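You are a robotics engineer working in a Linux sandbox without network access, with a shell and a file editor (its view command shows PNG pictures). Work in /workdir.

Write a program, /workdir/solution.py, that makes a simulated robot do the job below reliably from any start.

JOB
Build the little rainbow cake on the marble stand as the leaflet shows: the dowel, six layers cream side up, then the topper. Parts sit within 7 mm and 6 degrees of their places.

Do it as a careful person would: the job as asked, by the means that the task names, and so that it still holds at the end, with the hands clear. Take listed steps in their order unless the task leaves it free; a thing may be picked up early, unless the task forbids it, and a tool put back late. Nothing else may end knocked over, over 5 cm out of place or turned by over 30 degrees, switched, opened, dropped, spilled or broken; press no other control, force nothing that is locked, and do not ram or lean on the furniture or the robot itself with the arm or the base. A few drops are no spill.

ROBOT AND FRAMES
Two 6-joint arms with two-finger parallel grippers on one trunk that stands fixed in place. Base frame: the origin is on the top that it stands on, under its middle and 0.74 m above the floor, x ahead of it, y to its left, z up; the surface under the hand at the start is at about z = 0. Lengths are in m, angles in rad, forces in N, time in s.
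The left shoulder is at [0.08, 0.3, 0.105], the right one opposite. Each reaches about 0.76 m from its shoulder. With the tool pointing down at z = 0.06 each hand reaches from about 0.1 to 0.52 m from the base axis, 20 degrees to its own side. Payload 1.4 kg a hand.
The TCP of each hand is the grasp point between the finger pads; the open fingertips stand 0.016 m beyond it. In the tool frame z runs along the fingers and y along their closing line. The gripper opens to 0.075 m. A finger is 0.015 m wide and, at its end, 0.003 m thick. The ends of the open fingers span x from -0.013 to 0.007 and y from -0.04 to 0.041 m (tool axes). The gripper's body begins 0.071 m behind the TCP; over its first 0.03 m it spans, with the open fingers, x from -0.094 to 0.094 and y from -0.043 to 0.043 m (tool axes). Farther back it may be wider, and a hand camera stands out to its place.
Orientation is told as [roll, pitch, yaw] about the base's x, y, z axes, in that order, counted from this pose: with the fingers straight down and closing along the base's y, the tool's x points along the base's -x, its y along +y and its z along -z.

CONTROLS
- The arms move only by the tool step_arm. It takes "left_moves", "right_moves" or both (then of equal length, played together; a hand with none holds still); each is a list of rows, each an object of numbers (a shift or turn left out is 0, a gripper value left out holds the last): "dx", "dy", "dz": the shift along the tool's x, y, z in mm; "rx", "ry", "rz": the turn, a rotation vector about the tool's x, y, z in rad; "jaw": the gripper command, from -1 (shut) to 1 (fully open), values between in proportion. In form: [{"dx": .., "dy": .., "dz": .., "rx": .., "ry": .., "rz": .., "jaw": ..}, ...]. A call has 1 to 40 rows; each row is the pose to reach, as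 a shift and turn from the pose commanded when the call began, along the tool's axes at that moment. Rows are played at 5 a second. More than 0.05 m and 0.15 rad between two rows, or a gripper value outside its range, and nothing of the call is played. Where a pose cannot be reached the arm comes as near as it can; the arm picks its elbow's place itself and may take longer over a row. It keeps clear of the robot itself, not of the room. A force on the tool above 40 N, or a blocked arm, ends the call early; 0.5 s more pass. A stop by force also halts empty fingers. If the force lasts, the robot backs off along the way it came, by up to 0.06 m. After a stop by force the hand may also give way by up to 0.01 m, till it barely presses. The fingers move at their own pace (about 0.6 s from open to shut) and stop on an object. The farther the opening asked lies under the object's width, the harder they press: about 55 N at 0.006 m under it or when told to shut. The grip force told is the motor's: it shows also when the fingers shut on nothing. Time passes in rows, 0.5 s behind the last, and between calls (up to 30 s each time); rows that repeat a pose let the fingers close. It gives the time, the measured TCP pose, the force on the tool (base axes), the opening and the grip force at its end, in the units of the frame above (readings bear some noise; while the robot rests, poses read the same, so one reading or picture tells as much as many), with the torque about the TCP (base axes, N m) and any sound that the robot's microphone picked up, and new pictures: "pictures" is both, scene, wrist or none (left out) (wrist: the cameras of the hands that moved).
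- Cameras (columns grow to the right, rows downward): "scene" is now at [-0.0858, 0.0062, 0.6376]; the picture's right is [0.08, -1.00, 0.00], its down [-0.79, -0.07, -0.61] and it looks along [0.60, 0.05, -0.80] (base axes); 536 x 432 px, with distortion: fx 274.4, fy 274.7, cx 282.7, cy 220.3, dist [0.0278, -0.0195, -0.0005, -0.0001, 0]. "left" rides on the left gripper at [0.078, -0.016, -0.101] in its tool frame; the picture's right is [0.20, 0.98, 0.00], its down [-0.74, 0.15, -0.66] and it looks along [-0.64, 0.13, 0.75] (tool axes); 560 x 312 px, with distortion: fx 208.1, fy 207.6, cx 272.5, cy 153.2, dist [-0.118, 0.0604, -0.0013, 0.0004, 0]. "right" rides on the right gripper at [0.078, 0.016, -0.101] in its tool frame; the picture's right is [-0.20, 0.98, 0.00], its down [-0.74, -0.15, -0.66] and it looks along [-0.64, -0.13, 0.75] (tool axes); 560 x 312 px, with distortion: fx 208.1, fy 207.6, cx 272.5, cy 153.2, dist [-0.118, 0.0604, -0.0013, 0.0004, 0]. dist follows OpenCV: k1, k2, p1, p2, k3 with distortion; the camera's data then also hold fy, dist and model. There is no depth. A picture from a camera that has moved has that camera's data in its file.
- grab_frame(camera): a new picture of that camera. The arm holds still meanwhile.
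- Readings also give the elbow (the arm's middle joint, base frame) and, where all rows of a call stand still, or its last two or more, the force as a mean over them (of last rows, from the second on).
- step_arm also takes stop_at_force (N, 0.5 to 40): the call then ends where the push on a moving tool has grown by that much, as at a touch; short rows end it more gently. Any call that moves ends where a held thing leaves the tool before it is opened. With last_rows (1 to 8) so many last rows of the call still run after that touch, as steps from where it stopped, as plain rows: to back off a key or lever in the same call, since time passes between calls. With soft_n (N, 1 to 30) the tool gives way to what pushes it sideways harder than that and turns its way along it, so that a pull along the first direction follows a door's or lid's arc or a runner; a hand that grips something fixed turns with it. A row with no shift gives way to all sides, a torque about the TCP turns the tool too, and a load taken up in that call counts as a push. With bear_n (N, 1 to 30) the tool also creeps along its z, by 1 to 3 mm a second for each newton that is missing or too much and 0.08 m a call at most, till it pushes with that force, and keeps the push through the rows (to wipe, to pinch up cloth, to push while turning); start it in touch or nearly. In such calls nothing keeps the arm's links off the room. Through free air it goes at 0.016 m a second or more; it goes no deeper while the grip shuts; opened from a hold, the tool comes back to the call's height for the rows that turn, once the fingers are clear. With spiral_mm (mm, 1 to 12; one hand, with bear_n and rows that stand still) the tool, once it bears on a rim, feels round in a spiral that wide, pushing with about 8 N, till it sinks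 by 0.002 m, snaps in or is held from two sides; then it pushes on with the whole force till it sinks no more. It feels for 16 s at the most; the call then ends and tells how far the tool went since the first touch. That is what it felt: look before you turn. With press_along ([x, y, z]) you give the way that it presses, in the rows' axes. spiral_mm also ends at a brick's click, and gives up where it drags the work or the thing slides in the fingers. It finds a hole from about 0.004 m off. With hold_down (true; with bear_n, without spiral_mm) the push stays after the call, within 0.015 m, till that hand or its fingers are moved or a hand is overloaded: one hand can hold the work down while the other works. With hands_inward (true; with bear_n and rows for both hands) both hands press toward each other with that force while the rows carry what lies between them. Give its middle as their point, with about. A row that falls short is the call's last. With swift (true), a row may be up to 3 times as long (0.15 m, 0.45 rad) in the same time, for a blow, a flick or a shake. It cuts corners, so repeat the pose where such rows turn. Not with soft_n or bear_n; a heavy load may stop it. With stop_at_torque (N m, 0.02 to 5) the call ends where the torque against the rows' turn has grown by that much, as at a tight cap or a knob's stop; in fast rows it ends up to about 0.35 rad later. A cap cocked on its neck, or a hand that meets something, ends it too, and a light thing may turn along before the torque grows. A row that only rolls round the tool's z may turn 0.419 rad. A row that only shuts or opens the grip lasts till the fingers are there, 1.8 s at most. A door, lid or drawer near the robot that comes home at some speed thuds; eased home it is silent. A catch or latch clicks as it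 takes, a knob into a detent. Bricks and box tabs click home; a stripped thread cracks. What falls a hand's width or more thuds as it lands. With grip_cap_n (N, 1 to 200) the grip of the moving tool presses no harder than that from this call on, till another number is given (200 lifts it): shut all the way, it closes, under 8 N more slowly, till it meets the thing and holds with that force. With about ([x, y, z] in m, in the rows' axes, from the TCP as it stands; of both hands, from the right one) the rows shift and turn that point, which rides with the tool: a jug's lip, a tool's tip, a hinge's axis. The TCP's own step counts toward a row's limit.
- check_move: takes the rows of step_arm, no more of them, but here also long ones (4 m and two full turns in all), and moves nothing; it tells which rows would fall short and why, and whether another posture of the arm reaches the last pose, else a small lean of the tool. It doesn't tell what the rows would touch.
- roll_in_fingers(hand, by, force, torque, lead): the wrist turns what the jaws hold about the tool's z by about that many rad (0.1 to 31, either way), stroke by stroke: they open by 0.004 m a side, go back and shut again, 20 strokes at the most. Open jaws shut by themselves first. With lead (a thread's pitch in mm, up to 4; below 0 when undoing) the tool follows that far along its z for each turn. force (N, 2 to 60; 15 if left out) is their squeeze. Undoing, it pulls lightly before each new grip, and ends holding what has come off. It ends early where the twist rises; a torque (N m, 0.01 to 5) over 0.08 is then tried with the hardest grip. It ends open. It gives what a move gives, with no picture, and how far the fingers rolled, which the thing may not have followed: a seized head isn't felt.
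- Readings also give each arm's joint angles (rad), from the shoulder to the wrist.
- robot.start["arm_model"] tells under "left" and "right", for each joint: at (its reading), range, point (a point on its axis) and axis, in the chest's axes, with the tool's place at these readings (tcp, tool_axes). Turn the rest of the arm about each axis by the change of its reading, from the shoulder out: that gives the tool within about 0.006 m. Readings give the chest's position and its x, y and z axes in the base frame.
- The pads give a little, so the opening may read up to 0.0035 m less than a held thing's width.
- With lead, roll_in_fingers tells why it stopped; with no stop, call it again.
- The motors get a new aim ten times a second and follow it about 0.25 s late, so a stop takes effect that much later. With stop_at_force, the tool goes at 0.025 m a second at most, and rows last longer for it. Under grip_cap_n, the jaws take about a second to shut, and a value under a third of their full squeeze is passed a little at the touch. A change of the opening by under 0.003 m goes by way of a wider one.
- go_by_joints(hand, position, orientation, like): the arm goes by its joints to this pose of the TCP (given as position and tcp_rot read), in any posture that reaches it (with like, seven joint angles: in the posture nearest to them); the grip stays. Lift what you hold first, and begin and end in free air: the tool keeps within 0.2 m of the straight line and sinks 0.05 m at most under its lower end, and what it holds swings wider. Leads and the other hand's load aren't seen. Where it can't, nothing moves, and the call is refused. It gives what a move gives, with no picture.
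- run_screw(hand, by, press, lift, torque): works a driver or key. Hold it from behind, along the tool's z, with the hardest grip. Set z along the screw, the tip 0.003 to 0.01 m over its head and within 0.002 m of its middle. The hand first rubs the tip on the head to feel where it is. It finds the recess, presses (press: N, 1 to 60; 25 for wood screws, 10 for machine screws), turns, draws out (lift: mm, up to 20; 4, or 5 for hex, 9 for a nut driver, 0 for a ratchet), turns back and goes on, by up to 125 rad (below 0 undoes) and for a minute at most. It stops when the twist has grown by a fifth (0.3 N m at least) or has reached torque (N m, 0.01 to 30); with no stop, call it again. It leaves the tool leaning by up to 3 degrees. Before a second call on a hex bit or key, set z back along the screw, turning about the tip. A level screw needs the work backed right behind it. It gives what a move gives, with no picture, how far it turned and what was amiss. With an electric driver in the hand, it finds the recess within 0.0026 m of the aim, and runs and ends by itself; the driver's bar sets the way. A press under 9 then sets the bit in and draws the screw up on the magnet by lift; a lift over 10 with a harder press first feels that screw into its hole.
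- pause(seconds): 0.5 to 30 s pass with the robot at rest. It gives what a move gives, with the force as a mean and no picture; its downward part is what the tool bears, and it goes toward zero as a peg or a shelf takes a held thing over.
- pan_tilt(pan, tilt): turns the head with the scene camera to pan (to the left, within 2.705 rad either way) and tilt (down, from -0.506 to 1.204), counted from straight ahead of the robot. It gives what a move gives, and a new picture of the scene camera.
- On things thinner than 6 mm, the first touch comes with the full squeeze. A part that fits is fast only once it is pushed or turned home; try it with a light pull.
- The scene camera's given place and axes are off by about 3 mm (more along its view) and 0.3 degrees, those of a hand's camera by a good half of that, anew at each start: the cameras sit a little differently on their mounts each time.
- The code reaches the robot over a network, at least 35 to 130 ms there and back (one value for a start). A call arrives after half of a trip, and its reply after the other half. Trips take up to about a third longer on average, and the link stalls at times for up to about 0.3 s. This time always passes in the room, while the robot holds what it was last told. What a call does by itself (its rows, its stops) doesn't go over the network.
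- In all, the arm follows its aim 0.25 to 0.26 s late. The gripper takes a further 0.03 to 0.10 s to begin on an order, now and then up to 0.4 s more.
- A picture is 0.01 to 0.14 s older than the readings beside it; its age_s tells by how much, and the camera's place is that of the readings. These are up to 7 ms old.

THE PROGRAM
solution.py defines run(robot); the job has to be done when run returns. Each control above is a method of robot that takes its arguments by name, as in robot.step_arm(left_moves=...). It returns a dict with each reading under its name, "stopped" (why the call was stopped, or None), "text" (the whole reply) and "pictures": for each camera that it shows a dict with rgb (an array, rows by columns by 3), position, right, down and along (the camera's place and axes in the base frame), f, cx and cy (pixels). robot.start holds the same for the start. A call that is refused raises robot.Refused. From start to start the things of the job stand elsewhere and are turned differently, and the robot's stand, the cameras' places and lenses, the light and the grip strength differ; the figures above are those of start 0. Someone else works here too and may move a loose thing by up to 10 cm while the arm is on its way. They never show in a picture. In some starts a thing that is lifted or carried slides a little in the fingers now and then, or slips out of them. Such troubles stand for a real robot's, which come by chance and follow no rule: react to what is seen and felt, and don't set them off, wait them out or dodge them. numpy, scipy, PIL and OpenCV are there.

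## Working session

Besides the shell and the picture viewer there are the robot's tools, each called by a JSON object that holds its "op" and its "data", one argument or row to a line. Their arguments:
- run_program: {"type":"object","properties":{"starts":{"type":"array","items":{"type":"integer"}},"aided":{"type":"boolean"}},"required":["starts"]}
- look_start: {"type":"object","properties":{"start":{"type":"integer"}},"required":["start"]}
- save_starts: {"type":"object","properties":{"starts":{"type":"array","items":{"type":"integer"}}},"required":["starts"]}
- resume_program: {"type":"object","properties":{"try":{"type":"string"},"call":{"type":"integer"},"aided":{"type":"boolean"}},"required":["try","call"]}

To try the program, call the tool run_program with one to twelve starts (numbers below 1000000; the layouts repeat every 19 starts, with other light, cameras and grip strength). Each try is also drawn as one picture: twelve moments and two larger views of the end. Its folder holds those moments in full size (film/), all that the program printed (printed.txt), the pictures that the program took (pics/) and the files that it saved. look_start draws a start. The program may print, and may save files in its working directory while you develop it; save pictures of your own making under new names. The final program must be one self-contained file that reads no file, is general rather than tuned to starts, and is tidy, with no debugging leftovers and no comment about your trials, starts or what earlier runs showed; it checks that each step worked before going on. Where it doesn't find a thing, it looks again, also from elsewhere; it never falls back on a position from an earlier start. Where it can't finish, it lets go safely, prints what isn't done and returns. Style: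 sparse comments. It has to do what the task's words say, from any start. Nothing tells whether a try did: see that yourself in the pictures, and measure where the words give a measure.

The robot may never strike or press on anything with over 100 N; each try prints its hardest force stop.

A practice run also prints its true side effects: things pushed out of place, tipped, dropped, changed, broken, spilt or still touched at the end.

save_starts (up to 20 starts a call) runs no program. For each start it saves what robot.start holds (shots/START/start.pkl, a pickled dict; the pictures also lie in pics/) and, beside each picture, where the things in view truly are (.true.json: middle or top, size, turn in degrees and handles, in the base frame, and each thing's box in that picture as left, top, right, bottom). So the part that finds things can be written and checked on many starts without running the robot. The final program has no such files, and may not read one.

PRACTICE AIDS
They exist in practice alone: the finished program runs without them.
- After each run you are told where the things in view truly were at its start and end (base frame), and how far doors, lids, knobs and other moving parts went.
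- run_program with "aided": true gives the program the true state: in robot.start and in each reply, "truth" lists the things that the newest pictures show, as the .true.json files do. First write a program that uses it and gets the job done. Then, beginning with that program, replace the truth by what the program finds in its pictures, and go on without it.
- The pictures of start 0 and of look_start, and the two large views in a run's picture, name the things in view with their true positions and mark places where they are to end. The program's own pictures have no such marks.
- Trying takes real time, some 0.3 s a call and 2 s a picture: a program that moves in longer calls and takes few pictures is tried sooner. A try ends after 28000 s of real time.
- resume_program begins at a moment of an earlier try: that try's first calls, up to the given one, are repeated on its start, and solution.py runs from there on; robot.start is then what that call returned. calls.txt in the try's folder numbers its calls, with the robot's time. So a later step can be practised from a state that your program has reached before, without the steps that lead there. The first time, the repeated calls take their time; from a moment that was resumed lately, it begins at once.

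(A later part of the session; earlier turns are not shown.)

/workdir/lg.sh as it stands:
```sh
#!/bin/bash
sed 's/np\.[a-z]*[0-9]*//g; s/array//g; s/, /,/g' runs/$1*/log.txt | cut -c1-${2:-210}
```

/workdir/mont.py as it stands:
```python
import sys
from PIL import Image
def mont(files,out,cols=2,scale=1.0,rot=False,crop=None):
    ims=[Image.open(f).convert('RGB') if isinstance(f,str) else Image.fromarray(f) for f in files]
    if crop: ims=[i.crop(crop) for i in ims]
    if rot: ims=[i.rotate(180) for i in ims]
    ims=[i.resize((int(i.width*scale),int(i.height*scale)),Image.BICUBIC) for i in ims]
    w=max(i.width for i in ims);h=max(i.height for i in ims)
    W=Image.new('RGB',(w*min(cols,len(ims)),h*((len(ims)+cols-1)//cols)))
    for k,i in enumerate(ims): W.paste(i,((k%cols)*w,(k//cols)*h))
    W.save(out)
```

```bash
cd /workdir; ./lg.sh 045_start188 175 | sed -n '/choose topper/,$p' | grep -v -E 'stock|CHECK|resid|guesses' | head -120 | grep -v -E '^\S+ \S+ +(topper|pin) [0-9-]' | head -75
```

```text
[202 921s] choose topper right 3.38 lean -0.47 width [75.0,49.0] q [ 0.3952  0.7287  1.162   0.9825  1.4991 -0.3383]
[204 926s] spot [0.0,0.0,0.0] ([508.4,-128.7,6.5],[-414.7,-150.7,897.4],(0.76)) was [517.2,-103.8,8.3] ('TRUE',[496,-132,27],28,100.0)
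[204 926s] choose topper right 3.24 lean 0.47 width [33.6,5.6] q [ 0.2726  0.2862  1.8669  0.4762  1.0803 -1.4638]
[206 931s] spot [0.0,-0.0,0.0] ([505.8,-146.3,6.4],[-397.8,-147.1,905.6],(0.75)) was [508.4,-128.7,6.5] ('TRUE',[496,-132,27],28,100.0)
[206 931s] choose topper right 2.78 lean 0.58 width [33.6,5.6] q [ 0.1795  0.3136  1.8291  0.584   0.9287 -1.6233]
[208 940s] at grasp [509.9,-144.3,-1.0] [-392.6,-146.9,907.9] 0.74 off [3.2,-2.9,8.4] lag [3.0,-0.3,-7.9,-6.3,0.2,3.5] ('TRUE',[496,-132,27],28,100.0)
[210 946s] at grasp [510.1,-144.3,-0.9] [-397.8,-147.1,905.6] 0.77 off [0.4,-0.9,1.6] lag [2.2,3.2,-9.6,-2.9,-0.7,2.6] ('TRUE',[496,-132,27],28,100.0)
[211 948s] opening 5.1 ('TRUE',[493,-132,28],30,103.0)
[212 950s] seat cost 1.65 layover inf
[212 950s] viewpoint left 385 [0.0,0.24,0.3,0.5,0.3] room 37.0 cos -0.03
[214 954s] NOTE step_arm stopped in row 9 (right hand): the held thing left the tool; the commanded pose is now the measured one ['stopped in row 9 (right hand): the held thin
[214 954s] TROUBLE topper stopped in row 9 (right hand): the held thing left the tool; the commanded pose is now the measured one ('TRUE',[474,-166,33],53,115.0) 
[221 969s] viewpoint left 140 [-0.2,0.22,0.48,0.5,0.05] room 64.9 cos -0.15
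[223 974s] confirm left False ('TRUE',[474,-166,33],53,115.0)
[229 982s] topper guess ([455.2,-164.7,19.1],208)
[229 982s] search topper ([465.4,-167.4,8.3],[532.1,446.5,719.3]) ('TRUE',[474,-166,33],53,115.0)
[229 982s] choose topper right 0.72 lean 0.99 width [75.0,49.0] q [ 0.3418  0.6471  1.2953  1.0025  1.5087 -0.3958]
[231 991s] spot [-0.0,-0.0,0.0] ([461.6,-179.8,11.2],[614.3,521.0,592.6],(0.92)) was [465.4,-167.4,8.3] ('TRUE',[474,-166,33],53,115.0)
[231 991s] choose topper right 0.22 lean 1.1 width [75.0,49.0] q [ 0.3961  0.6403  1.3227  0.9872  1.7379 -0.2496]
[233 1002s] at grasp [463.4,-179.3,10.6] [607.0,533.3,589.3] 0.87 off [-0.6,-2.6,1.5] lag [-2.9,-0.8,-5.3,-0.5,0.7,-3.1] ('TRUE',[474,-166,33],53,115.0)
[234 1003s] opening 47.6 ('TRUE',[473,-164,33],53,111.0)
[235 1005s] seat cost 0.88 layover inf
[235 1005s] viewpoint left 385 [-0.4,0.19,0.3,0.5,0.18] room 44.5 cos -0.23
[238 1012s]    right held [371.0,-56.5,172.7] [8.9,34.4,999.4] 0.95 mouth [368.1,-48.7,139.1] [0.0,0.0,1000.0] 0.79
[239 1012s]    left held [368.4,-45.0,172.2] [33.4,45.9,998.4] 0.86 mouth [368.7,-48.4,135.1] [0.0,0.0,1000.0] 0.84
[239 1012s] offset [3.5,-7.3,33.5] miss [8.2,-3.5] axis [21.7,38.4] mouth [368.1,-48.7,139.1] ('TRUE',[363,-56,203],2,111.0) ('TRUE',[360,-51,78],179,24.0)
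[241 1018s]    right held [361.2,-50.9,145.2] [3.2,9.8,999.9] 0.95 mouth [370.2,-46.0,135.4] [4.2,-9.5,999.9] 0.75
[242 1018s]    left held [361.6,-43.3,147.1] [-15.6,4.3,999.9] 0.89 mouth [368.2,-48.7,135.3] [0.0,0.0,1000.0] 0.83
[242 1018s] offset [-4.0,-1.9,9.4] miss [-3.3,-1.2] axis [-3.4,2.2] mouth [370.2,-46.0,135.4] ('TRUE',[354,-51,177],1,112.0) ('TRUE',[360,-51,78],179,24.0)
[244 1024s]    right held [364.0,-50.6,146.1] [-3.0,-2.1,1000.0] 0.95 mouth [370.7,-46.2,135.8] [3.8,-14.6,999.9] 0.76
[245 1024s]    left held [362.9,-41.7,147.0] [2.6,0.7,1000.0] 0.89 mouth [368.1,-48.3,134.9] [0.0,0.0,1000.0] 0.83
[245 1024s] offset [-2.2,-1.6,9.3] miss [-1.5,-1.0] axis [0.3,-1.6] mouth [370.7,-46.2,135.8] ('TRUE',[356,-51,177],1,111.0) ('TRUE',[360,-51,78],179,24.0)
[247 1030s]    right held [363.8,-51.1,145.2] [1.4,2.4,1000.0] 0.95 mouth [371.6,-47.3,135.7] [6.2,-12.4,999.9] 0.75
[248 1030s]    left held [361.9,-41.6,146.7] [-1.4,1.5,1000.0] 0.89 mouth [367.8,-48.4,134.8] [0.0,0.0,1000.0] 0.83
[248 1030s] offset [-3.1,-1.0,9.1] miss [-2.4,-0.4] axis [0.6,0.9] mouth [371.6,-47.3,135.7] ('TRUE',[355,-50,176],1,111.0) ('TRUE',[360,-51,78],179,24.0)
[250 1035s]    right held [365.1,-50.6,146.3] [-5.6,-3.1,1000.0] 0.95 mouth [370.5,-46.3,136.0] [2.4,-19.0,999.8] 0.77
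[251 1035s]    left held [364.0,-42.0,147.8] [-3.5,-1.3,1000.0] 0.87 mouth [367.7,-48.2,135.0] [0.0,0.0,1000.0] 0.83
[251 1035s] offset [-1.0,-1.6,10.1] miss [-0.1,-0.9] axis [-4.2,-2.7] mouth [370.5,-46.3,136.0] ('TRUE',[357,-51,178],1,111.0) ('TRUE',[360,-51,78],179,24.0)
[252 1038s] sunk to 0.2 lag [-1.9,21.6,-2.4,28.6,-3.9,1.0]
[255 1044s]    right held [362.5,-48.6,147.1] [-0.5,-3.0,1000.0] 0.95 mouth [373.6,-45.2,135.7] [6.0,-15.6,999.9] 0.75
[256 1044s]    left held [361.9,-40.4,148.5] [-22.0,-9.5,999.7] 0.9 mouth [370.5,-47.3,134.7] [0.0,0.0,1000.0] 0.82
[256 1044s] offset [-5.9,-0.3,11.2] miss [-5.0,0.5] axis [-10.9,-7.9] mouth [373.6,-45.2,135.7] ('TRUE',[354,-49,178],1,112.0) ('TRUE',[361,-50,78],178,25.0)
[258 1050s]    right held [366.5,-48.5,148.6] [0.9,-3.7,1000.0] 0.95 mouth [373.6,-45.5,136.0] [-3.0,-23.1,999.7] 0.73
[259 1050s]    left held [364.2,-39.3,149.5] [23.6,5.8,999.7] 0.86 mouth [370.2,-47.2,134.7] [0.0,0.0,1000.0] 0.83
[259 1050s] offset [-2.9,-0.5,11.9] miss [-1.9,0.4] axis [11.0,2.7] mouth [373.6,-45.5,136.0] ('TRUE',[358,-48,180],1,112.0) ('TRUE',[361,-50,78],178,25.0)
[261 1055s]    right held [366.3,-49.5,147.6] [1.5,1.6,1000.0] 0.95 mouth [372.4,-44.6,135.8] [-4.0,-13.0,999.9] 0.75
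[262 1055s]    left held [365.3,-42.3,148.8] [4.4,3.7,1000.0] 0.89 mouth [370.1,-47.0,134.7] [0.0,0.0,1000.0] 0.82
[262 1055s] offset [-2.1,-2.5,11.6] miss [-1.1,-1.6] axis [3.1,2.7] mouth [372.4,-44.6,135.8] ('TRUE',[359,-50,179],1,112.0) ('TRUE',[361,-50,78],178,25.0)
[264 1061s]    right held [367.0,-49.1,148.1] [-0.7,-5.5,1000.0] 0.95 mouth [373.2,-45.1,135.8] [0.0,-17.0,999.9] 0.74
[265 1061s]    left held [364.7,-40.6,149.8] [11.4,0.2,999.9] 0.85 mouth [370.0,-46.9,134.6] [0.0,0.0,1000.0] 0.83
[265 1061s] offset [-2.3,-1.6,12.4] miss [-1.2,-0.7] axis [4.9,-1.5] mouth [373.2,-45.1,135.8] ('TRUE',[358,-50,180],1,111.0) ('TRUE',[361,-50,78],178,25.0)
[266 1064s] sunk to 0.1 lag [-0.8,24.4,-3.9,24.8,-4.6,-1.3]
[268 1070s] TROUBLE topper it will not go in ('TRUE',[358,-50,182],2,112.0) 
[274 1082s] seat cost 0.8 layover inf
[274 1082s] viewpoint left 385 [-0.4,0.19,0.3,0.5,0.18] room 39.3 cos -0.03
[277 1092s]    right held [364.6,-55.0,182.4] [-2.0,3.6,1000.0] 0.97 mouth [369.6,-47.0,139.7] [0.0,0.0,1000.0] 0.8
[278 1092s]    left held [364.5,-50.0,181.6] [-15.3,-1.5,999.9] 0.92 mouth [371.2,-47.9,135.2] [0.0,0.0,1000.0] 0.83
[278 1092s] offset [-4.6,-7.8,44.5] miss [2.2,-1.0] axis [-8.9,0.7] mouth [369.6,-47.0,139.7] ('TRUE',[356,-56,213],2,101.0) ('TRUE',[361,-50,78],178,25.0)
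[280 1098s]    right held [364.5,-50.1,144.5] [8.1,3.0,1000.0] 0.95 mouth [374.2,-45.9,135.6] [5.1,-13.8,999.9] 0.77
[281 1098s]    left held [364.5,-44.0,146.1] [-6.2,-2.7,1000.0] 0.92 mouth [370.6,-47.3,135.3] [0.0,0.0,1000.0] 0.82
[281 1098s] offset [-4.1,-2.0,9.0] miss [-3.4,-1.3] axis [0.4,0.9] mouth [374.2,-45.9,135.6] ('TRUE',[357,-50,177],1,102.0) ('TRUE',[361,-50,78],178,25.0)
[283 1104s]    right held [367.2,-48.7,145.3] [-2.9,3.6,1000.0] 0.96 mouth [374.3,-46.0,135.8] [2.4,-18.3,999.8] 0.76
[284 1104s]    left held [366.8,-43.7,146.3] [4.3,6.6,1000.0] 0.93 mouth [370.7,-47.4,135.0] [0.0,0.0,1000.0] 0.83
[284 1104s] offset [-2.2,-0.8,9.8] miss [-1.4,-0.1] axis [2.0,1.9] mouth [374.3,-46.0,135.8] ('TRUE',[359,-48,177],1,102.0) ('TRUE',[361,-50,78],178,25.0)
```

```bash
cd /workdir && ls && wc -l src/*.py && ./lg.sh 042_start188 | grep -n -i ends | head -20
```

```text
__pycache__
base63.txt
build.sh
det0.pkl
det1.pkl
dev.py
dowel_seqs.pkl
e1.py
e2.py
e3.py
e4.py
e5.py
e6.py
ed.py
fin.py
final.py
kin0.py
layer_seqs.pkl
lg.sh
mont.py
o0.txt
o1.txt
old_states
pics
pv.py
rp.py
rp21.txt
rp23.txt
runs
scenes.pkl
shots
solution.py
solution_037.py
spot_dowel.pkl
src
src_bak1
src_bak10
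src_bak2
src_bak3
src_bak4
src_bak5
src_bak6
src_bak7
src_bak8
src_bak9
src_old1
src_old2
standing.pkl
start0
stash.sh
t1.py
t10.py
t100.py
t101.py
t102.py
t103.py
t104.py
t105.py
t106.py
t107.py
t108.py
t109.py
t11.py
t110.py
t111.py
t112.py
t113.py
t114.py
t115.py
t116.py
t117.py
t118.py
t119.py
t12.py
t120.py
t121.py
t122.py
t123.py
t124.py
t13.py
t14.py
t15.py
t16.py
t17.py
t18.py
t19.py
t2.py
t20.py
t21.py
t22.py
t23.py
t24.py
t25.py
t26.py
t27.py
t28.py
t29.py
t3.py
t30.py
t31.py
t32.py
t33.py
t34.py
t35.py
t36.py
t4.py
t40.py
t41.py
t42.py
t43.py
t44.py
t45.py
t46.py
t47.py
t48.py
t49.py
t5.py
t50.py
t51.py
t52.py
t53.py
t54.py
t55.py
t56.py
t57.py
t58.py
t59.py
t6.py
t60.py
t61.py
t62.py
t63.py
t64.py
t65.py
t66.py
t67.py
t68.py
t7.py
t70.py
t71.py
t72.py
t73.py
t74.py
t75.py
t76.py
t77.py
t78.py
t79.py
t8.py
t80.py
t81.py
t82.py
t83.py
t84.py
t85.py
t86.py
t87.py
t88.py
t89.py
t9.py
t90.py
t91.py
t92.py
t93.py
t94.py
t95.py
t96.py
t97.py
t98.py
t99.py
top_fit.pkl
top_scene.pkl
tt.py
v
ws.py
   307 src/arm.py
    80 src/cam.py
    31 src/exp_base.py
    30 src/exp_drop.py
    30 src/exp_drop3.py
    35 src/exp_home.py
    26 src/exp_meet.py
     5 src/exp_one.py
     9 src/exp_res.py
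    21 src/exp_self.py
    13 src/exp_top.py
   341 src/find.py
   532 src/job.py
   156 src/kin.py
   174 src/parts.py
   146 src/plan.py
    62 src/rec.py
   254 src/render.py
    91 src/room.py
    29 src/solid.py
    86 src/topper.py
  2458 total
37:[48 90s] ends right -0.84 0.92 0.28
```

```bash
cd /workdir && grep -n "def tell_ends" -A60 src/job.py && grep -n "def bore_darkness" -A45 src/find.py
```

```text
176:    def tell_ends(self, dowel):
177-        """Look along a fallen dowel to learn which end has the bore."""
178-        middle, axis = apply(dowel.T, dowel.middle), dowel.T[:3, 2]
179-        for arm in sorted(self.arms, key=lambda arm: -abs(unit(middle - arm.chain.foot) @ axis)):
180-            other = self.rig.other(arm)
181-            q = self.room.viewpoint(arm, middle, along(axis, [-0.07, 0.07]), other.body(other.q), across(axis), 0.6)
182-            if q is None:
183-                continue
184-            self.go(arm, q, NARROW)
185-            view = self.rig.look(arm)
186-            found = dowel.spot(view, dowel.T)
187-            facing = found and unit(view.T[:3, 3] - middle) @ found.axis
188-            if found and abs(facing) > 0.3:
189-                flip = pose(turn(AHEAD, np.pi), DOWEL_L * UP)
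190-                T = found.T if facing > 0 else found.T @ flip
191-                log('ends', arm.side, round(facing, 2), round(found.match, 2), round(bore_darkness(view, T), 2))
192-                return self.note_part(dowel, T if bore_darkness(view, T) > 0.22 else T @ flip)
193-        raise Trouble("its ends are not to be seen")
194-
195-    def approach(self, part, planner):
196-        """Hover where the best grasp begins and measure the part from there; returns that grasp's index."""
197-        arm = None
198-        for reluctance in (0, 0.7, 1.5, 3, 6):
199-            option = planner.choose(arm, reluctance)
200-            if option.arm is None:
201-                raise Trouble("there is no way to grasp it")
202-            tool, opening = part.T @ part.grasps[option.index], gape(part.widths[option.index])
203-            change = part.backed(tool) - option.arm.tool()
204-            log('choose', part.name, option.arm.side, round(option.cost, 2), 'lean', round(part.lean[option.index], 2), 'width', mm([opening, part.grips[option.index]]), 'q', option.arm.solve(tool))
205-            if option.arm is arm and norm(change[:3, 3]) < 0.03 and np.abs(change).max() < 0.3:
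206-                if abs(arm.opening - opening) > 0.004:
207-                    self.rig.grip(arm, opening)
208-                return option.index
209-            arm = self.busy = option.arm
210-            other, stations = self.rig.other(arm), planner.stations(arm, tool)
211-            if not reached(stations).all() or apart(other.body(other.q), arm.body(stations, WIDE)) < 0.05:
212-                self.go(other, posture(other, *PARKED), insist=False)
213-            self.go(arm, arm.solve(part.backed(tool), 0.04), opening)
214-            self.inspect(arm, part)
215-        raise Trouble("it does not stay in one place")
216-
217-    def pick(self, part, planner):
218-        index = self.approach(part, planner)
219-        rig, arm, grasp, width = self.rig, self.busy, part.grasps[index], part.grips[index]
220-        part.missed.append(part.T @ grasp)
221-        far, near = (part.backed(part.T @ grasp, share) for share in (0.7, 0.17))
222-        rows, higher = np.vstack([line(arm, arm.tool(), far), line(arm, far, near)]), 0.0
223-        for tolerance in (0.0033, 0.0037, 0.0045, 0.0055):
224-            goal = shifted(part.T @ grasp, higher * UP)
225-            rig.settle(arm, shaken(np.vstack([rows, line(arm, arm.tool(rows[-1]), goal, 0.0025)])))
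226-            # A fingertip that bears on the table holds the joints back.
227-            higher += 0.6 * (0.005 - higher) * (np.abs(arm.aim - arm.q).max() > 0.025)
228-            view = rig.look(arm)
229-            found = part.spot(view, part.T) if part.number == 0 else part.check(view, part.T)
230-            moved = found and apply(found.T, part.middle) - apply(part.T, part.middle)
231-            if not found or norm(moved) > 0.025 or norm(found.axis - part.T[:3, 2]) > 0.35:
232-                log('at grasp', found and (mm(moved), mm(found.axis), round(found.match, 2)), truth(part))
233-                raise Trouble("it is not between the fingers")
234-            if norm(moved) > 0.01 and self.room.distance(arm, arm.body(arm.q) + moved, [part.name]).min() < 0:
235-                raise Trouble("it lies too near to something else")
236-            part.T = shifted(part.T, moved)
274:def bore_darkness(view, T):
275-    """How much darker than its rim the middle of the dowel's upper end is."""
276-    steps = np.linspace(-0.002, 0.002, 9)
277-    places = grid(steps, steps, DOWEL_L + np.arange(-0.025, 0.025, 0.001)).T
278-    rim, hole = (np.log(sample(view, apply(T, places[:, None] + ring(r, 0, 12))).mean(-1) + 10) for r in (0.0039, 0.0007))
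279-    return (np.sort(rim)[:, :4].mean(-1) - hole.mean(-1)).max()
280-
281-
282-def track_layer(view, name, T, reach, loose, nod=0.0, hidden=False, spike=0.0):
283-    hues = sponge_hues(name)
284-    guess = guess_near(view, layer_shape(CREAM_BAND, spike), hues, T, reach, 0, nod, hidden)
285-    for rough in (False, True) * bool(guess.match > 30):
286-        found = fit_layer(view, guess.T, loose, hidden, spike, rough)
287-        if found.match > 0.6 and hues(found.colours.get(0, CREAM_CAST))[1]:
288-            return found
289-
290-
291-def find_socket(view, near, reach, hidden):
292-    """A dark spot that has the stand's edge round it."""
293-    ray, steps = unit(near - view.T[:3, 3]), np.arange(-reach, reach, 0.0005)
294-    places = near + along(across(ray), steps) + along(np.cross(across(ray), ray), steps)[:, None]
295-    rim, hole = (np.log(sample(view, places[:, :, None] + ring(k * HOLE_R, 0, 12)) + 10) for k in (1.45, 0.4))
296-    dark = np.sort(rim.min(-1))[..., :8].mean(-1) - hole.max(-1).mean(-1) - sample(view, places, view.robot * 1.0)
297-    peaks = (dark == ndimage.maximum_filter(dark, 9)) & (dark > 0.1)
298-    guesses = [Fit(pose(p=p), min(depth, 0.5) / 2 + edge.match) for p, depth in zip(places[peaks], dark[peaks])
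299-               for edge in seek(view, STAND, pose(p=p), 0.002, hidden)]
300-    for guess, mask in itertools.product(sorted(guesses, key=lambda guess: -guess.match), (hidden, False)):
301-        found = guess.match > 0.2 and fit(view, STAND_HOLE, guess.T, (1,), ([0.003, 0.003, 1e-4], 1e-3), mask)
302-        if found and found.match > 0.4:
303-            return Fit(pose(p=view.at_height(view.project(found.p), near[2])), found.match)
304-
305-
306-def fit_top(view, shape, top, loose, hidden):
307-    """Move the dowel's upper end, across the line of sight only, to where the picture shows it."""
308-    found, eye = fit(view, shape, pose(p=top), (1,), (loose, 1e-3), hidden), view.T[:3, 3]
309-    return eye + unit(found.p - eye) * norm(top - eye) if found.match > 0.3 else top
310-
311-
312-def find_bare_top(view, near, reach, hidden):
313-    guess = best_of(seek(view, SPIKED_STAND, pose(p=near - POLE * UP), reach, hidden), 0.06)
314-    if guess:
315-        top = guess.p + POLE * UP
316-        if not sample(view, top[None], (view.robot | hidden) * 1.0):
317-            return Fit(pose(p=fit_top(view, BARE_TOP, top, 0.002, hidden)), guess.match)
318-        return Fit(pose(p=near if norm(top - near) < 0.006 else top), guess.match)
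319-
```

```bash
cd /workdir && ./lg.sh 042_start188 | sed -n 22,75p; ls runs | grep 042; ls runs/042_start188/pics | head -80 | tr '\n' ' '; cat pv.py; cat dev.py
```

```text
[26 54s]    right held [356.9,-43.3,76.6] [30.0,11.9,999.5] 0.46 mouth [368.4,-37.6,42.0] [0.0,0.0,1000.0] 0.96
[27 54s]    left held [359.7,-42.4,76.5] [39.5,15.0,999.1] 0.16 mouth [385.7,-73.5,42.0] [0.0,0.0,1000.0] 0.96
[27 54s]    resid 0.4
[27 54s] offset [-11.0,-5.4,33.3] miss [-13.0,-7.0] axis [32.5,16.7] mouth [367.9,-38.0,42.7] ('TRUE',[351,-55,134],2,-64.0) 
[28 57s] DROP 0 [368.9,-38.4,52.0]
[31 61s] TROUBLE dowel test drop ('TRUE',[415,-35,47],90,-72.0) 
[31 61s] CHECKPOINT
[32 61s] confirm left False ('TRUE',[415,-35,47],90,-72.0)
[33 61s] confirm right False ('TRUE',[415,-35,47],90,-72.0)
[38 71s] stock ([337.5,-32.5,4.0],(0.48)) [586.3,275.0,134.5] ([365.0,-40.0,42.0],(0.84))
[38 71s] viewpoint left 144 [-0.2,0.22,0.48,0.5,0.05] room 64.9 cos -0.18
[40 76s] confirm left False ('TRUE',[415,-35,47],90,-72.0)
[46 83s] stock ([337.5,-32.5,4.0],(0.48)) [586.3,275.0,134.5] ([365.0,-40.0,42.0],(0.83))
[46 83s] search dowel ([367.7,-43.8,47.0],[939.7,342.0,0.0]) ('TRUE',[415,-35,47],90,-72.0)
[46 83s] viewpoint right 906 [-0.4,0.19,0.6,0.5,0.3] room 50.4 cos 0.1
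[48 90s] ends right -0.84 0.92 0.28
[48 90s] choose dowel left 6.17 lean 0.99 width [28.0,10.0] q [ 0.9828  0.694   1.4425  0.9206  2.103  -1.8275]
[51 124s] spot [0.6,-5.3,-21.7] ([481.8,-10.5,47.0],[-954.5,-298.3,0.0],(1.07)) was [479.1,-2.8,47.0] ('TRUE',[415,-35,47],90,-72.0)
[51 124s] choose dowel left 5.57 lean 0.99 width [28.0,10.0] q [ 0.98    0.6596  1.413   0.9185  2.1059 -1.8558]
[53 145s] at grasp [481.9,-11.0,47.0] [-952.6,-304.1,0.0] 0.44 off [-1.0,0.8,1.6] lag [-1.7,2.7,-5.5,-0.5,2.3,-3.3] ('TRUE',[415,-35,47],90,-72.0)
[54 147s] lowered [-0.1,0.5,-4.8] beyond 5.0
[55 149s] lowered [0.5,1.1,-4.5] beyond 8.0
[56 150s] opening 8.5 ('TRUE',[415,-32,47],90,-72.0)
[57 152s] seat cost 1.76 layover inf
[57 152s] viewpoint right 792 [0.2,0.19,0.36,-0.5,0.3] room 40.6 cos -0.07
[60 162s]    left held [357.5,-43.0,76.4] [1.8,-28.4,999.6] 0.33 mouth [362.5,-42.5,42.0] [0.0,0.0,1000.0] 0.0
[61 162s]    right held [358.3,-43.6,76.4] [-24.0,-9.3,999.7] 0.63 mouth [371.1,-38.4,42.0] [0.0,0.0,1000.0] 0.95
[61 162s]    resid 0.5
[61 162s] offset [-7.4,1.6,35.9] miss [-9.0,3.4] axis [-8.6,-16.4] mouth [365.0,-44.7,39.9] ('TRUE',[350,-51,138],178,26.0) 
[63 168s]    left held [363.7,-45.6,48.1] [4.6,-0.3,1000.0] 0.35 mouth [373.3,-49.6,39.9] [0.0,0.0,1000.0] 0.93
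[64 168s]    right held [368.2,-38.1,50.2] [-1.6,4.7,1000.0] 0.68 mouth [371.3,-38.0,42.0] [0.0,0.0,1000.0] 0.96
[64 168s]    resid -3.5
[64 168s] offset [-3.9,-1.0,8.7] miss [-4.6,-0.3] axis [2.0,2.7] mouth [367.6,-44.5,43.2] ('TRUE',[356,-52,110],179,25.0) 
[66 173s]    left held [367.1,-43.1,51.2] [1.3,-2.9,1000.0] 0.53 mouth [367.6,-45.6,43.2] [0.0,0.0,1000.0] 0.94
[67 173s]    right held [370.7,-36.5,49.9] [-1.8,-0.4,1000.0] 0.71 mouth [370.8,-37.6,42.0] [0.0,0.0,1000.0] 0.96
[67 173s]    resid -0.2
[67 173s] offset [0.3,1.6,7.7] miss [-0.3,2.3] axis [-0.0,-1.3] mouth [366.7,-44.7,43.8] ('TRUE',[359,-50,109],179,26.0) 
[69 178s]    left held [365.4,-43.7,51.0] [1.7,-4.7,1000.0] 0.45 mouth [366.4,-44.3,43.8] [0.0,0.0,1000.0] 0.91
[70 178s]    right held [369.7,-36.8,49.2] [0.1,-3.4,1000.0] 0.71 mouth [370.9,-37.8,42.0] [0.0,0.0,1000.0] 0.97
[70 178s]    resid 0.2
[70 178s] offset [-1.3,0.9,7.3] miss [-1.9,1.6] axis [1.0,-3.9] mouth [366.8,-44.6,43.5] ('TRUE',[358,-51,108],179,26.0) 
[72 183s]    left held [368.6,-45.2,52.8] [-3.6,-1.4,1000.0] 0.52 mouth [366.6,-44.7,43.5] [0.0,0.0,1000.0] 0.9
[73 183s]    right held [372.3,-37.9,51.3] [-3.6,-1.4,1000.0] 0.65 mouth [370.8,-37.8,42.0] [0.0,0.0,1000.0] 0.97
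[73 183s]    resid 0.3
[73 183s] offset [1.6,-0.0,9.2] miss [0.8,0.8] axis [-3.6,-1.4] mouth [367.0,-45.1,43.3] ('TRUE',[361,-52,110],179,26.0) 
[74 186s] sunk to 7.2 lag [0.9,23.6,-3.2,4.8,-2.6,2.5]
[75 186s]    in line left (-2.1,5.6,-7.0,(0.37))
[76 186s]    in line right (-0.6,35.2,-7.0,(0.52))
[77 189s] lowered [2.2,-0.2,1.2] beyond 5.0
[80 192s] confirm right [0.8,-1.3,1.0] ('TRUE',[361,-52,78],180,26.0)
[80 192s] CHECKPOINT
[80 192s] choose purple left 0.73 lean 0.58 width [75.0,56.0] q [ 1.2458 -0.1165  2.4437  0.2654  1.5623 -0.3095]
[82 195s] spot [-1.6,1.5,-2.8] ([179.3,1.8,7.8],[-253.0,25.3,967.1],0.0) was [174.6,7.0,7.1] ('TRUE',[168,-4,15],16,169.0)
[82 195s] choose purple left 0.05 lean 0.47 width [75.0,56.0] q [ 1.2769 -0.0552  2.3578  0.3326  1.6289 -0.327 ]
042_start185
042_start186
042_start187
042_start188
042_start189
042_start190
000_left.json 000_left.png 000_right.json 000_right.png 000_scene.json 000_scene.png 002_left.json 002_left.png 003_right.json 003_right.png 006_scene.json 006_scene.png 009_left.json 009_left.png 010_right.json 010_right.png 012_left.json 012_left.png 013_right.json 013_right.png 016_left.json 016_left.png 017_right.json 017_right.png 020_right.json 020_right.png 023_right.json 023_right.png 026_right.json 026_right.png 032_right.json 032_right.png 033_left.json 033_left.png 039_left.json 039_left.png 040_right.json 040_right.png 047_scene.json 047_scene.png 049_left.json 049_left.png 057_scene.json 057_scene.png 060_right.json 060_right.png 065_left.json 065_left.png 068_left.json 068_left.png 076_left.json 076_left.png 077_right.json 077_right.png 080_left.json 080_left.png 081_right.json 081_right.png 083_left.json 083_left.png 084_right.json 084_right.png 087_left.json 087_left.png 088_right.json 088_right.png 090_left.json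 090_left.png 091_right.json 091_right.png 093_left.json 093_left.png 094_right.json 094_right.png 099_right.json 099_right.png 101_left.json 101_left.png 104_left.json 104_left.png from dev import *
run=sys.argv[1]; R=load(run); ims=[]
for n in sys.argv[2:]:
    r=R[int(n)][2]; p=list(r['pictures'].values())[0]['rgb']; im=np.ascontiguousarray(p[::-1,::-1] if p.shape[1]==560 else p)
    cv2.putText(im,n,(5,18),0,.6,(255,255,0),2); ims.append(im)
mont(ims,'v/a.png',2 if len(ims)<5 else 3,1.3 if len(ims)<5 else 0.95)
import os; os.environ["OMP_NUM_THREADS"]=os.environ["OPENBLAS_NUM_THREADS"]="1"; import cv2; cv2.setNumThreads(1)
import pickle,glob,json,sys,time,os
from mont import mont
for f in ['kin','solid','cam']+[x for x in ['render','find','topper','arm','room','parts','plan','job'] if os.path.exists(f'src/{x}.py')]: exec(compile(open(f'src/{f}.py').read(),f'src/{f}.py','exec'))
np.set_printoptions(precision=4,suppress=True,linewidth=200)
def crop(v,p,r=0.05,size=300,img=None):
    uv=v.project(np.array(p)); k=r*v.f[0]/np.linalg.norm(v.T[:3,3]-p); s=size/(2*k)
    M=np.array([[-s,0,size/2+s*uv[0]],[0,-s,size/2+s*uv[1]]]) if v.w==560 else np.array([[s,0,size/2-s*uv[0]],[0,s,size/2-s*uv[1]]])
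    return cv2.warpAffine(np.clip(v.rgb if img is None else img,0,255).astype(np.uint8),M,(size,size),flags=cv2.INTER_CUBIC)
def shot(s):
    d=pickle.load(open(f'shots/{s}/start.pkl','rb')); T={}
    for c in ['scene','left','right']:
        for t in json.load(open(f'shots/{s}/pics/000_{c}.true.json'))['things']: T[t['name']]=t
    return d,T
def mm(x): return (np.asarray(x)*1000).round().astype(int).tolist()
def load(run):
    out=[]
    with open(glob.glob(f'runs/{run}*/rec.pkl')[0] if not os.path.exists(f'runs/{run}') else f'runs/{run}/rec.pkl','rb') as f:
        while True:
            try: n,k,r=pickle.load(f)
            except EOFError: return out
            for p in (r.get('pictures') or {}).values(): p['rgb']=cv2.imdecode(p['rgb'],1)
            out.append((n,k,r))
class Replay:
    """Feeds recorded replies back, in order."""
    class Refused(Exception): pass
    class End(BaseException): pass
    def __init__(s,run,upto=10**9):
        s.R=load(run); s.start=s.R[0][2]; s.n=0; s.truth={t['name']:t for t in s.start.get('truth') or []}; s.upto=upto; s.t=0
        globals()['_REC']=s
    def __getattr__(s,name):
        def call(**k):
            if s.n+1>=len(s.R) or s.n>=s.upto or s.R[s.n+1][0]!=name: raise s.End(f'{s.n} {name}')
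            s.n+=1; r=s.R[s.n][2]; s.t=r.get('t',s.t)
            for t in r.get('truth') or []: s.truth[t['name']]=t
            if 'refused' in r: raise s.Refused(r['refused'])
            return r
        return call
def log(*a): print('[%d]'%_REC.n,*a)
def truth(part):
    t = _REC.truth.get({'dowel': 'cake dowel', 'topper': 'rainbow topper'}.get(part.name, part.name + ' sponge layer'))
    return ('TRUE', [round(x * 1000) for x in t['centre']], t.get('tilt'), t.get('yaw')) if t else ''
def mm(x): return (np.asarray(x, float) * 1000).round(1).tolist()
def outline(v,shape,T,r=0.07,size=380,at=None,col=(255,0,0)):
    p=apply(T,shape.hull).mean(0) if at is None else at
    im=crop(v,p,r,size); uv=v.project(p); s=size/(2*r*v.f[0]/np.linalg.norm(v.T[:3,3]-p))*(-1 if v.w==560 else 1)
    g=np.stack(np.meshgrid(np.arange(size),np.arange(size)),-1); C=inv(T)@v.T
    d,n,k=shape.cast(C[:3,3],v.rays((g-size/2)/s+uv).reshape(-1,3)@C[:3,:3].T)
    m=(k>=0).reshape(size,size).astype(np.uint8); e=(m-cv2.erode(m,np.ones((3,3))))>0
    e&=((g.sum(-1)//4)%2==0); im[e]=col
    return im
class _REC: n=0; truth={}
COL=np.array([[235,235,235],[190,190,190],[120,80,40],[120,40,160],[30,70,200],[30,150,50],[230,210,20],[240,130,20],[210,30,30]],np.uint8)
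def drawing(v,shape,T,r=0.05,size=200):
    p=apply(T,shape.middle)
    im=crop(v,p,r,size); uv=v.project(p); s=size/(2*r*v.f[0]/np.linalg.norm(v.T[:3,3]-p))*(-1 if v.w==560 else 1)
    g=np.stack(np.meshgrid(np.arange(size),np.arange(size)),-1); C=inv(T)@v.T
    d,n,k=shape.cast(C[:3,3],v.rays((g-size/2)/s+uv).reshape(-1,3)@C[:3,:3].T); k=k.reshape(size,size)
    b=im.copy(); b[k>=0]=COL[k[k>=0]]
    return np.hstack([im,b])
def checkpoint(b): pass
def trouble_hook(b): pass
def state(run,k=-1):
    import types
    m=sys.modules['sol']=types.ModuleType('sol'); m.__dict__.update(globals())
    f=sorted(glob.glob(f'runs/{run}*/state_*.pkl') or glob.glob(f'old_states/{run}*/state_*.pkl'),key=lambda f:float(f.split('state_')[1][:-4]))[k]
    return pickle.load(open(f,'rb'))[0]
def views_of(run,k=0,st=None):
    b=state(st or run,k); R=load(run); out={}
    for n,(name,kw,r) in enumerate(R):
        if 'left_position' in r:
            for a in b.arms: a.aim=None; a.read(r)
        if name=='grab_frame':
            a=b.arms[kw['camera']=='right']; out[n]=a.view(r['pictures'][a.side])
    return b,out
def scenes(runs=None):
    """(label, picture, truth by name) of all overlook pictures in runs."""
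    import os
    cache=pickle.load(open('scenes.pkl','rb')) if os.path.exists('scenes.pkl') else {}
    for d in sorted(glob.glob('runs/*/rec.pkl')):
        run=d.split('/')[1]
        if run in cache: continue
        T={}; cache[run]=[]
        try: R=load(run)
        except Exception: continue
        for n,(name,k,r) in enumerate(R):
            for t in r.get('truth') or []: T[t['name']]=t
            if name=='pan_tilt': cache[run].append((f'{run}:{n}',r['pictures']['scene'],dict(T)))
        pickle.dump(cache,open('scenes.pkl','wb'))
    return [x for run,v in cache.items() for x in v if runs is None or any(r in run for r in runs)]
```

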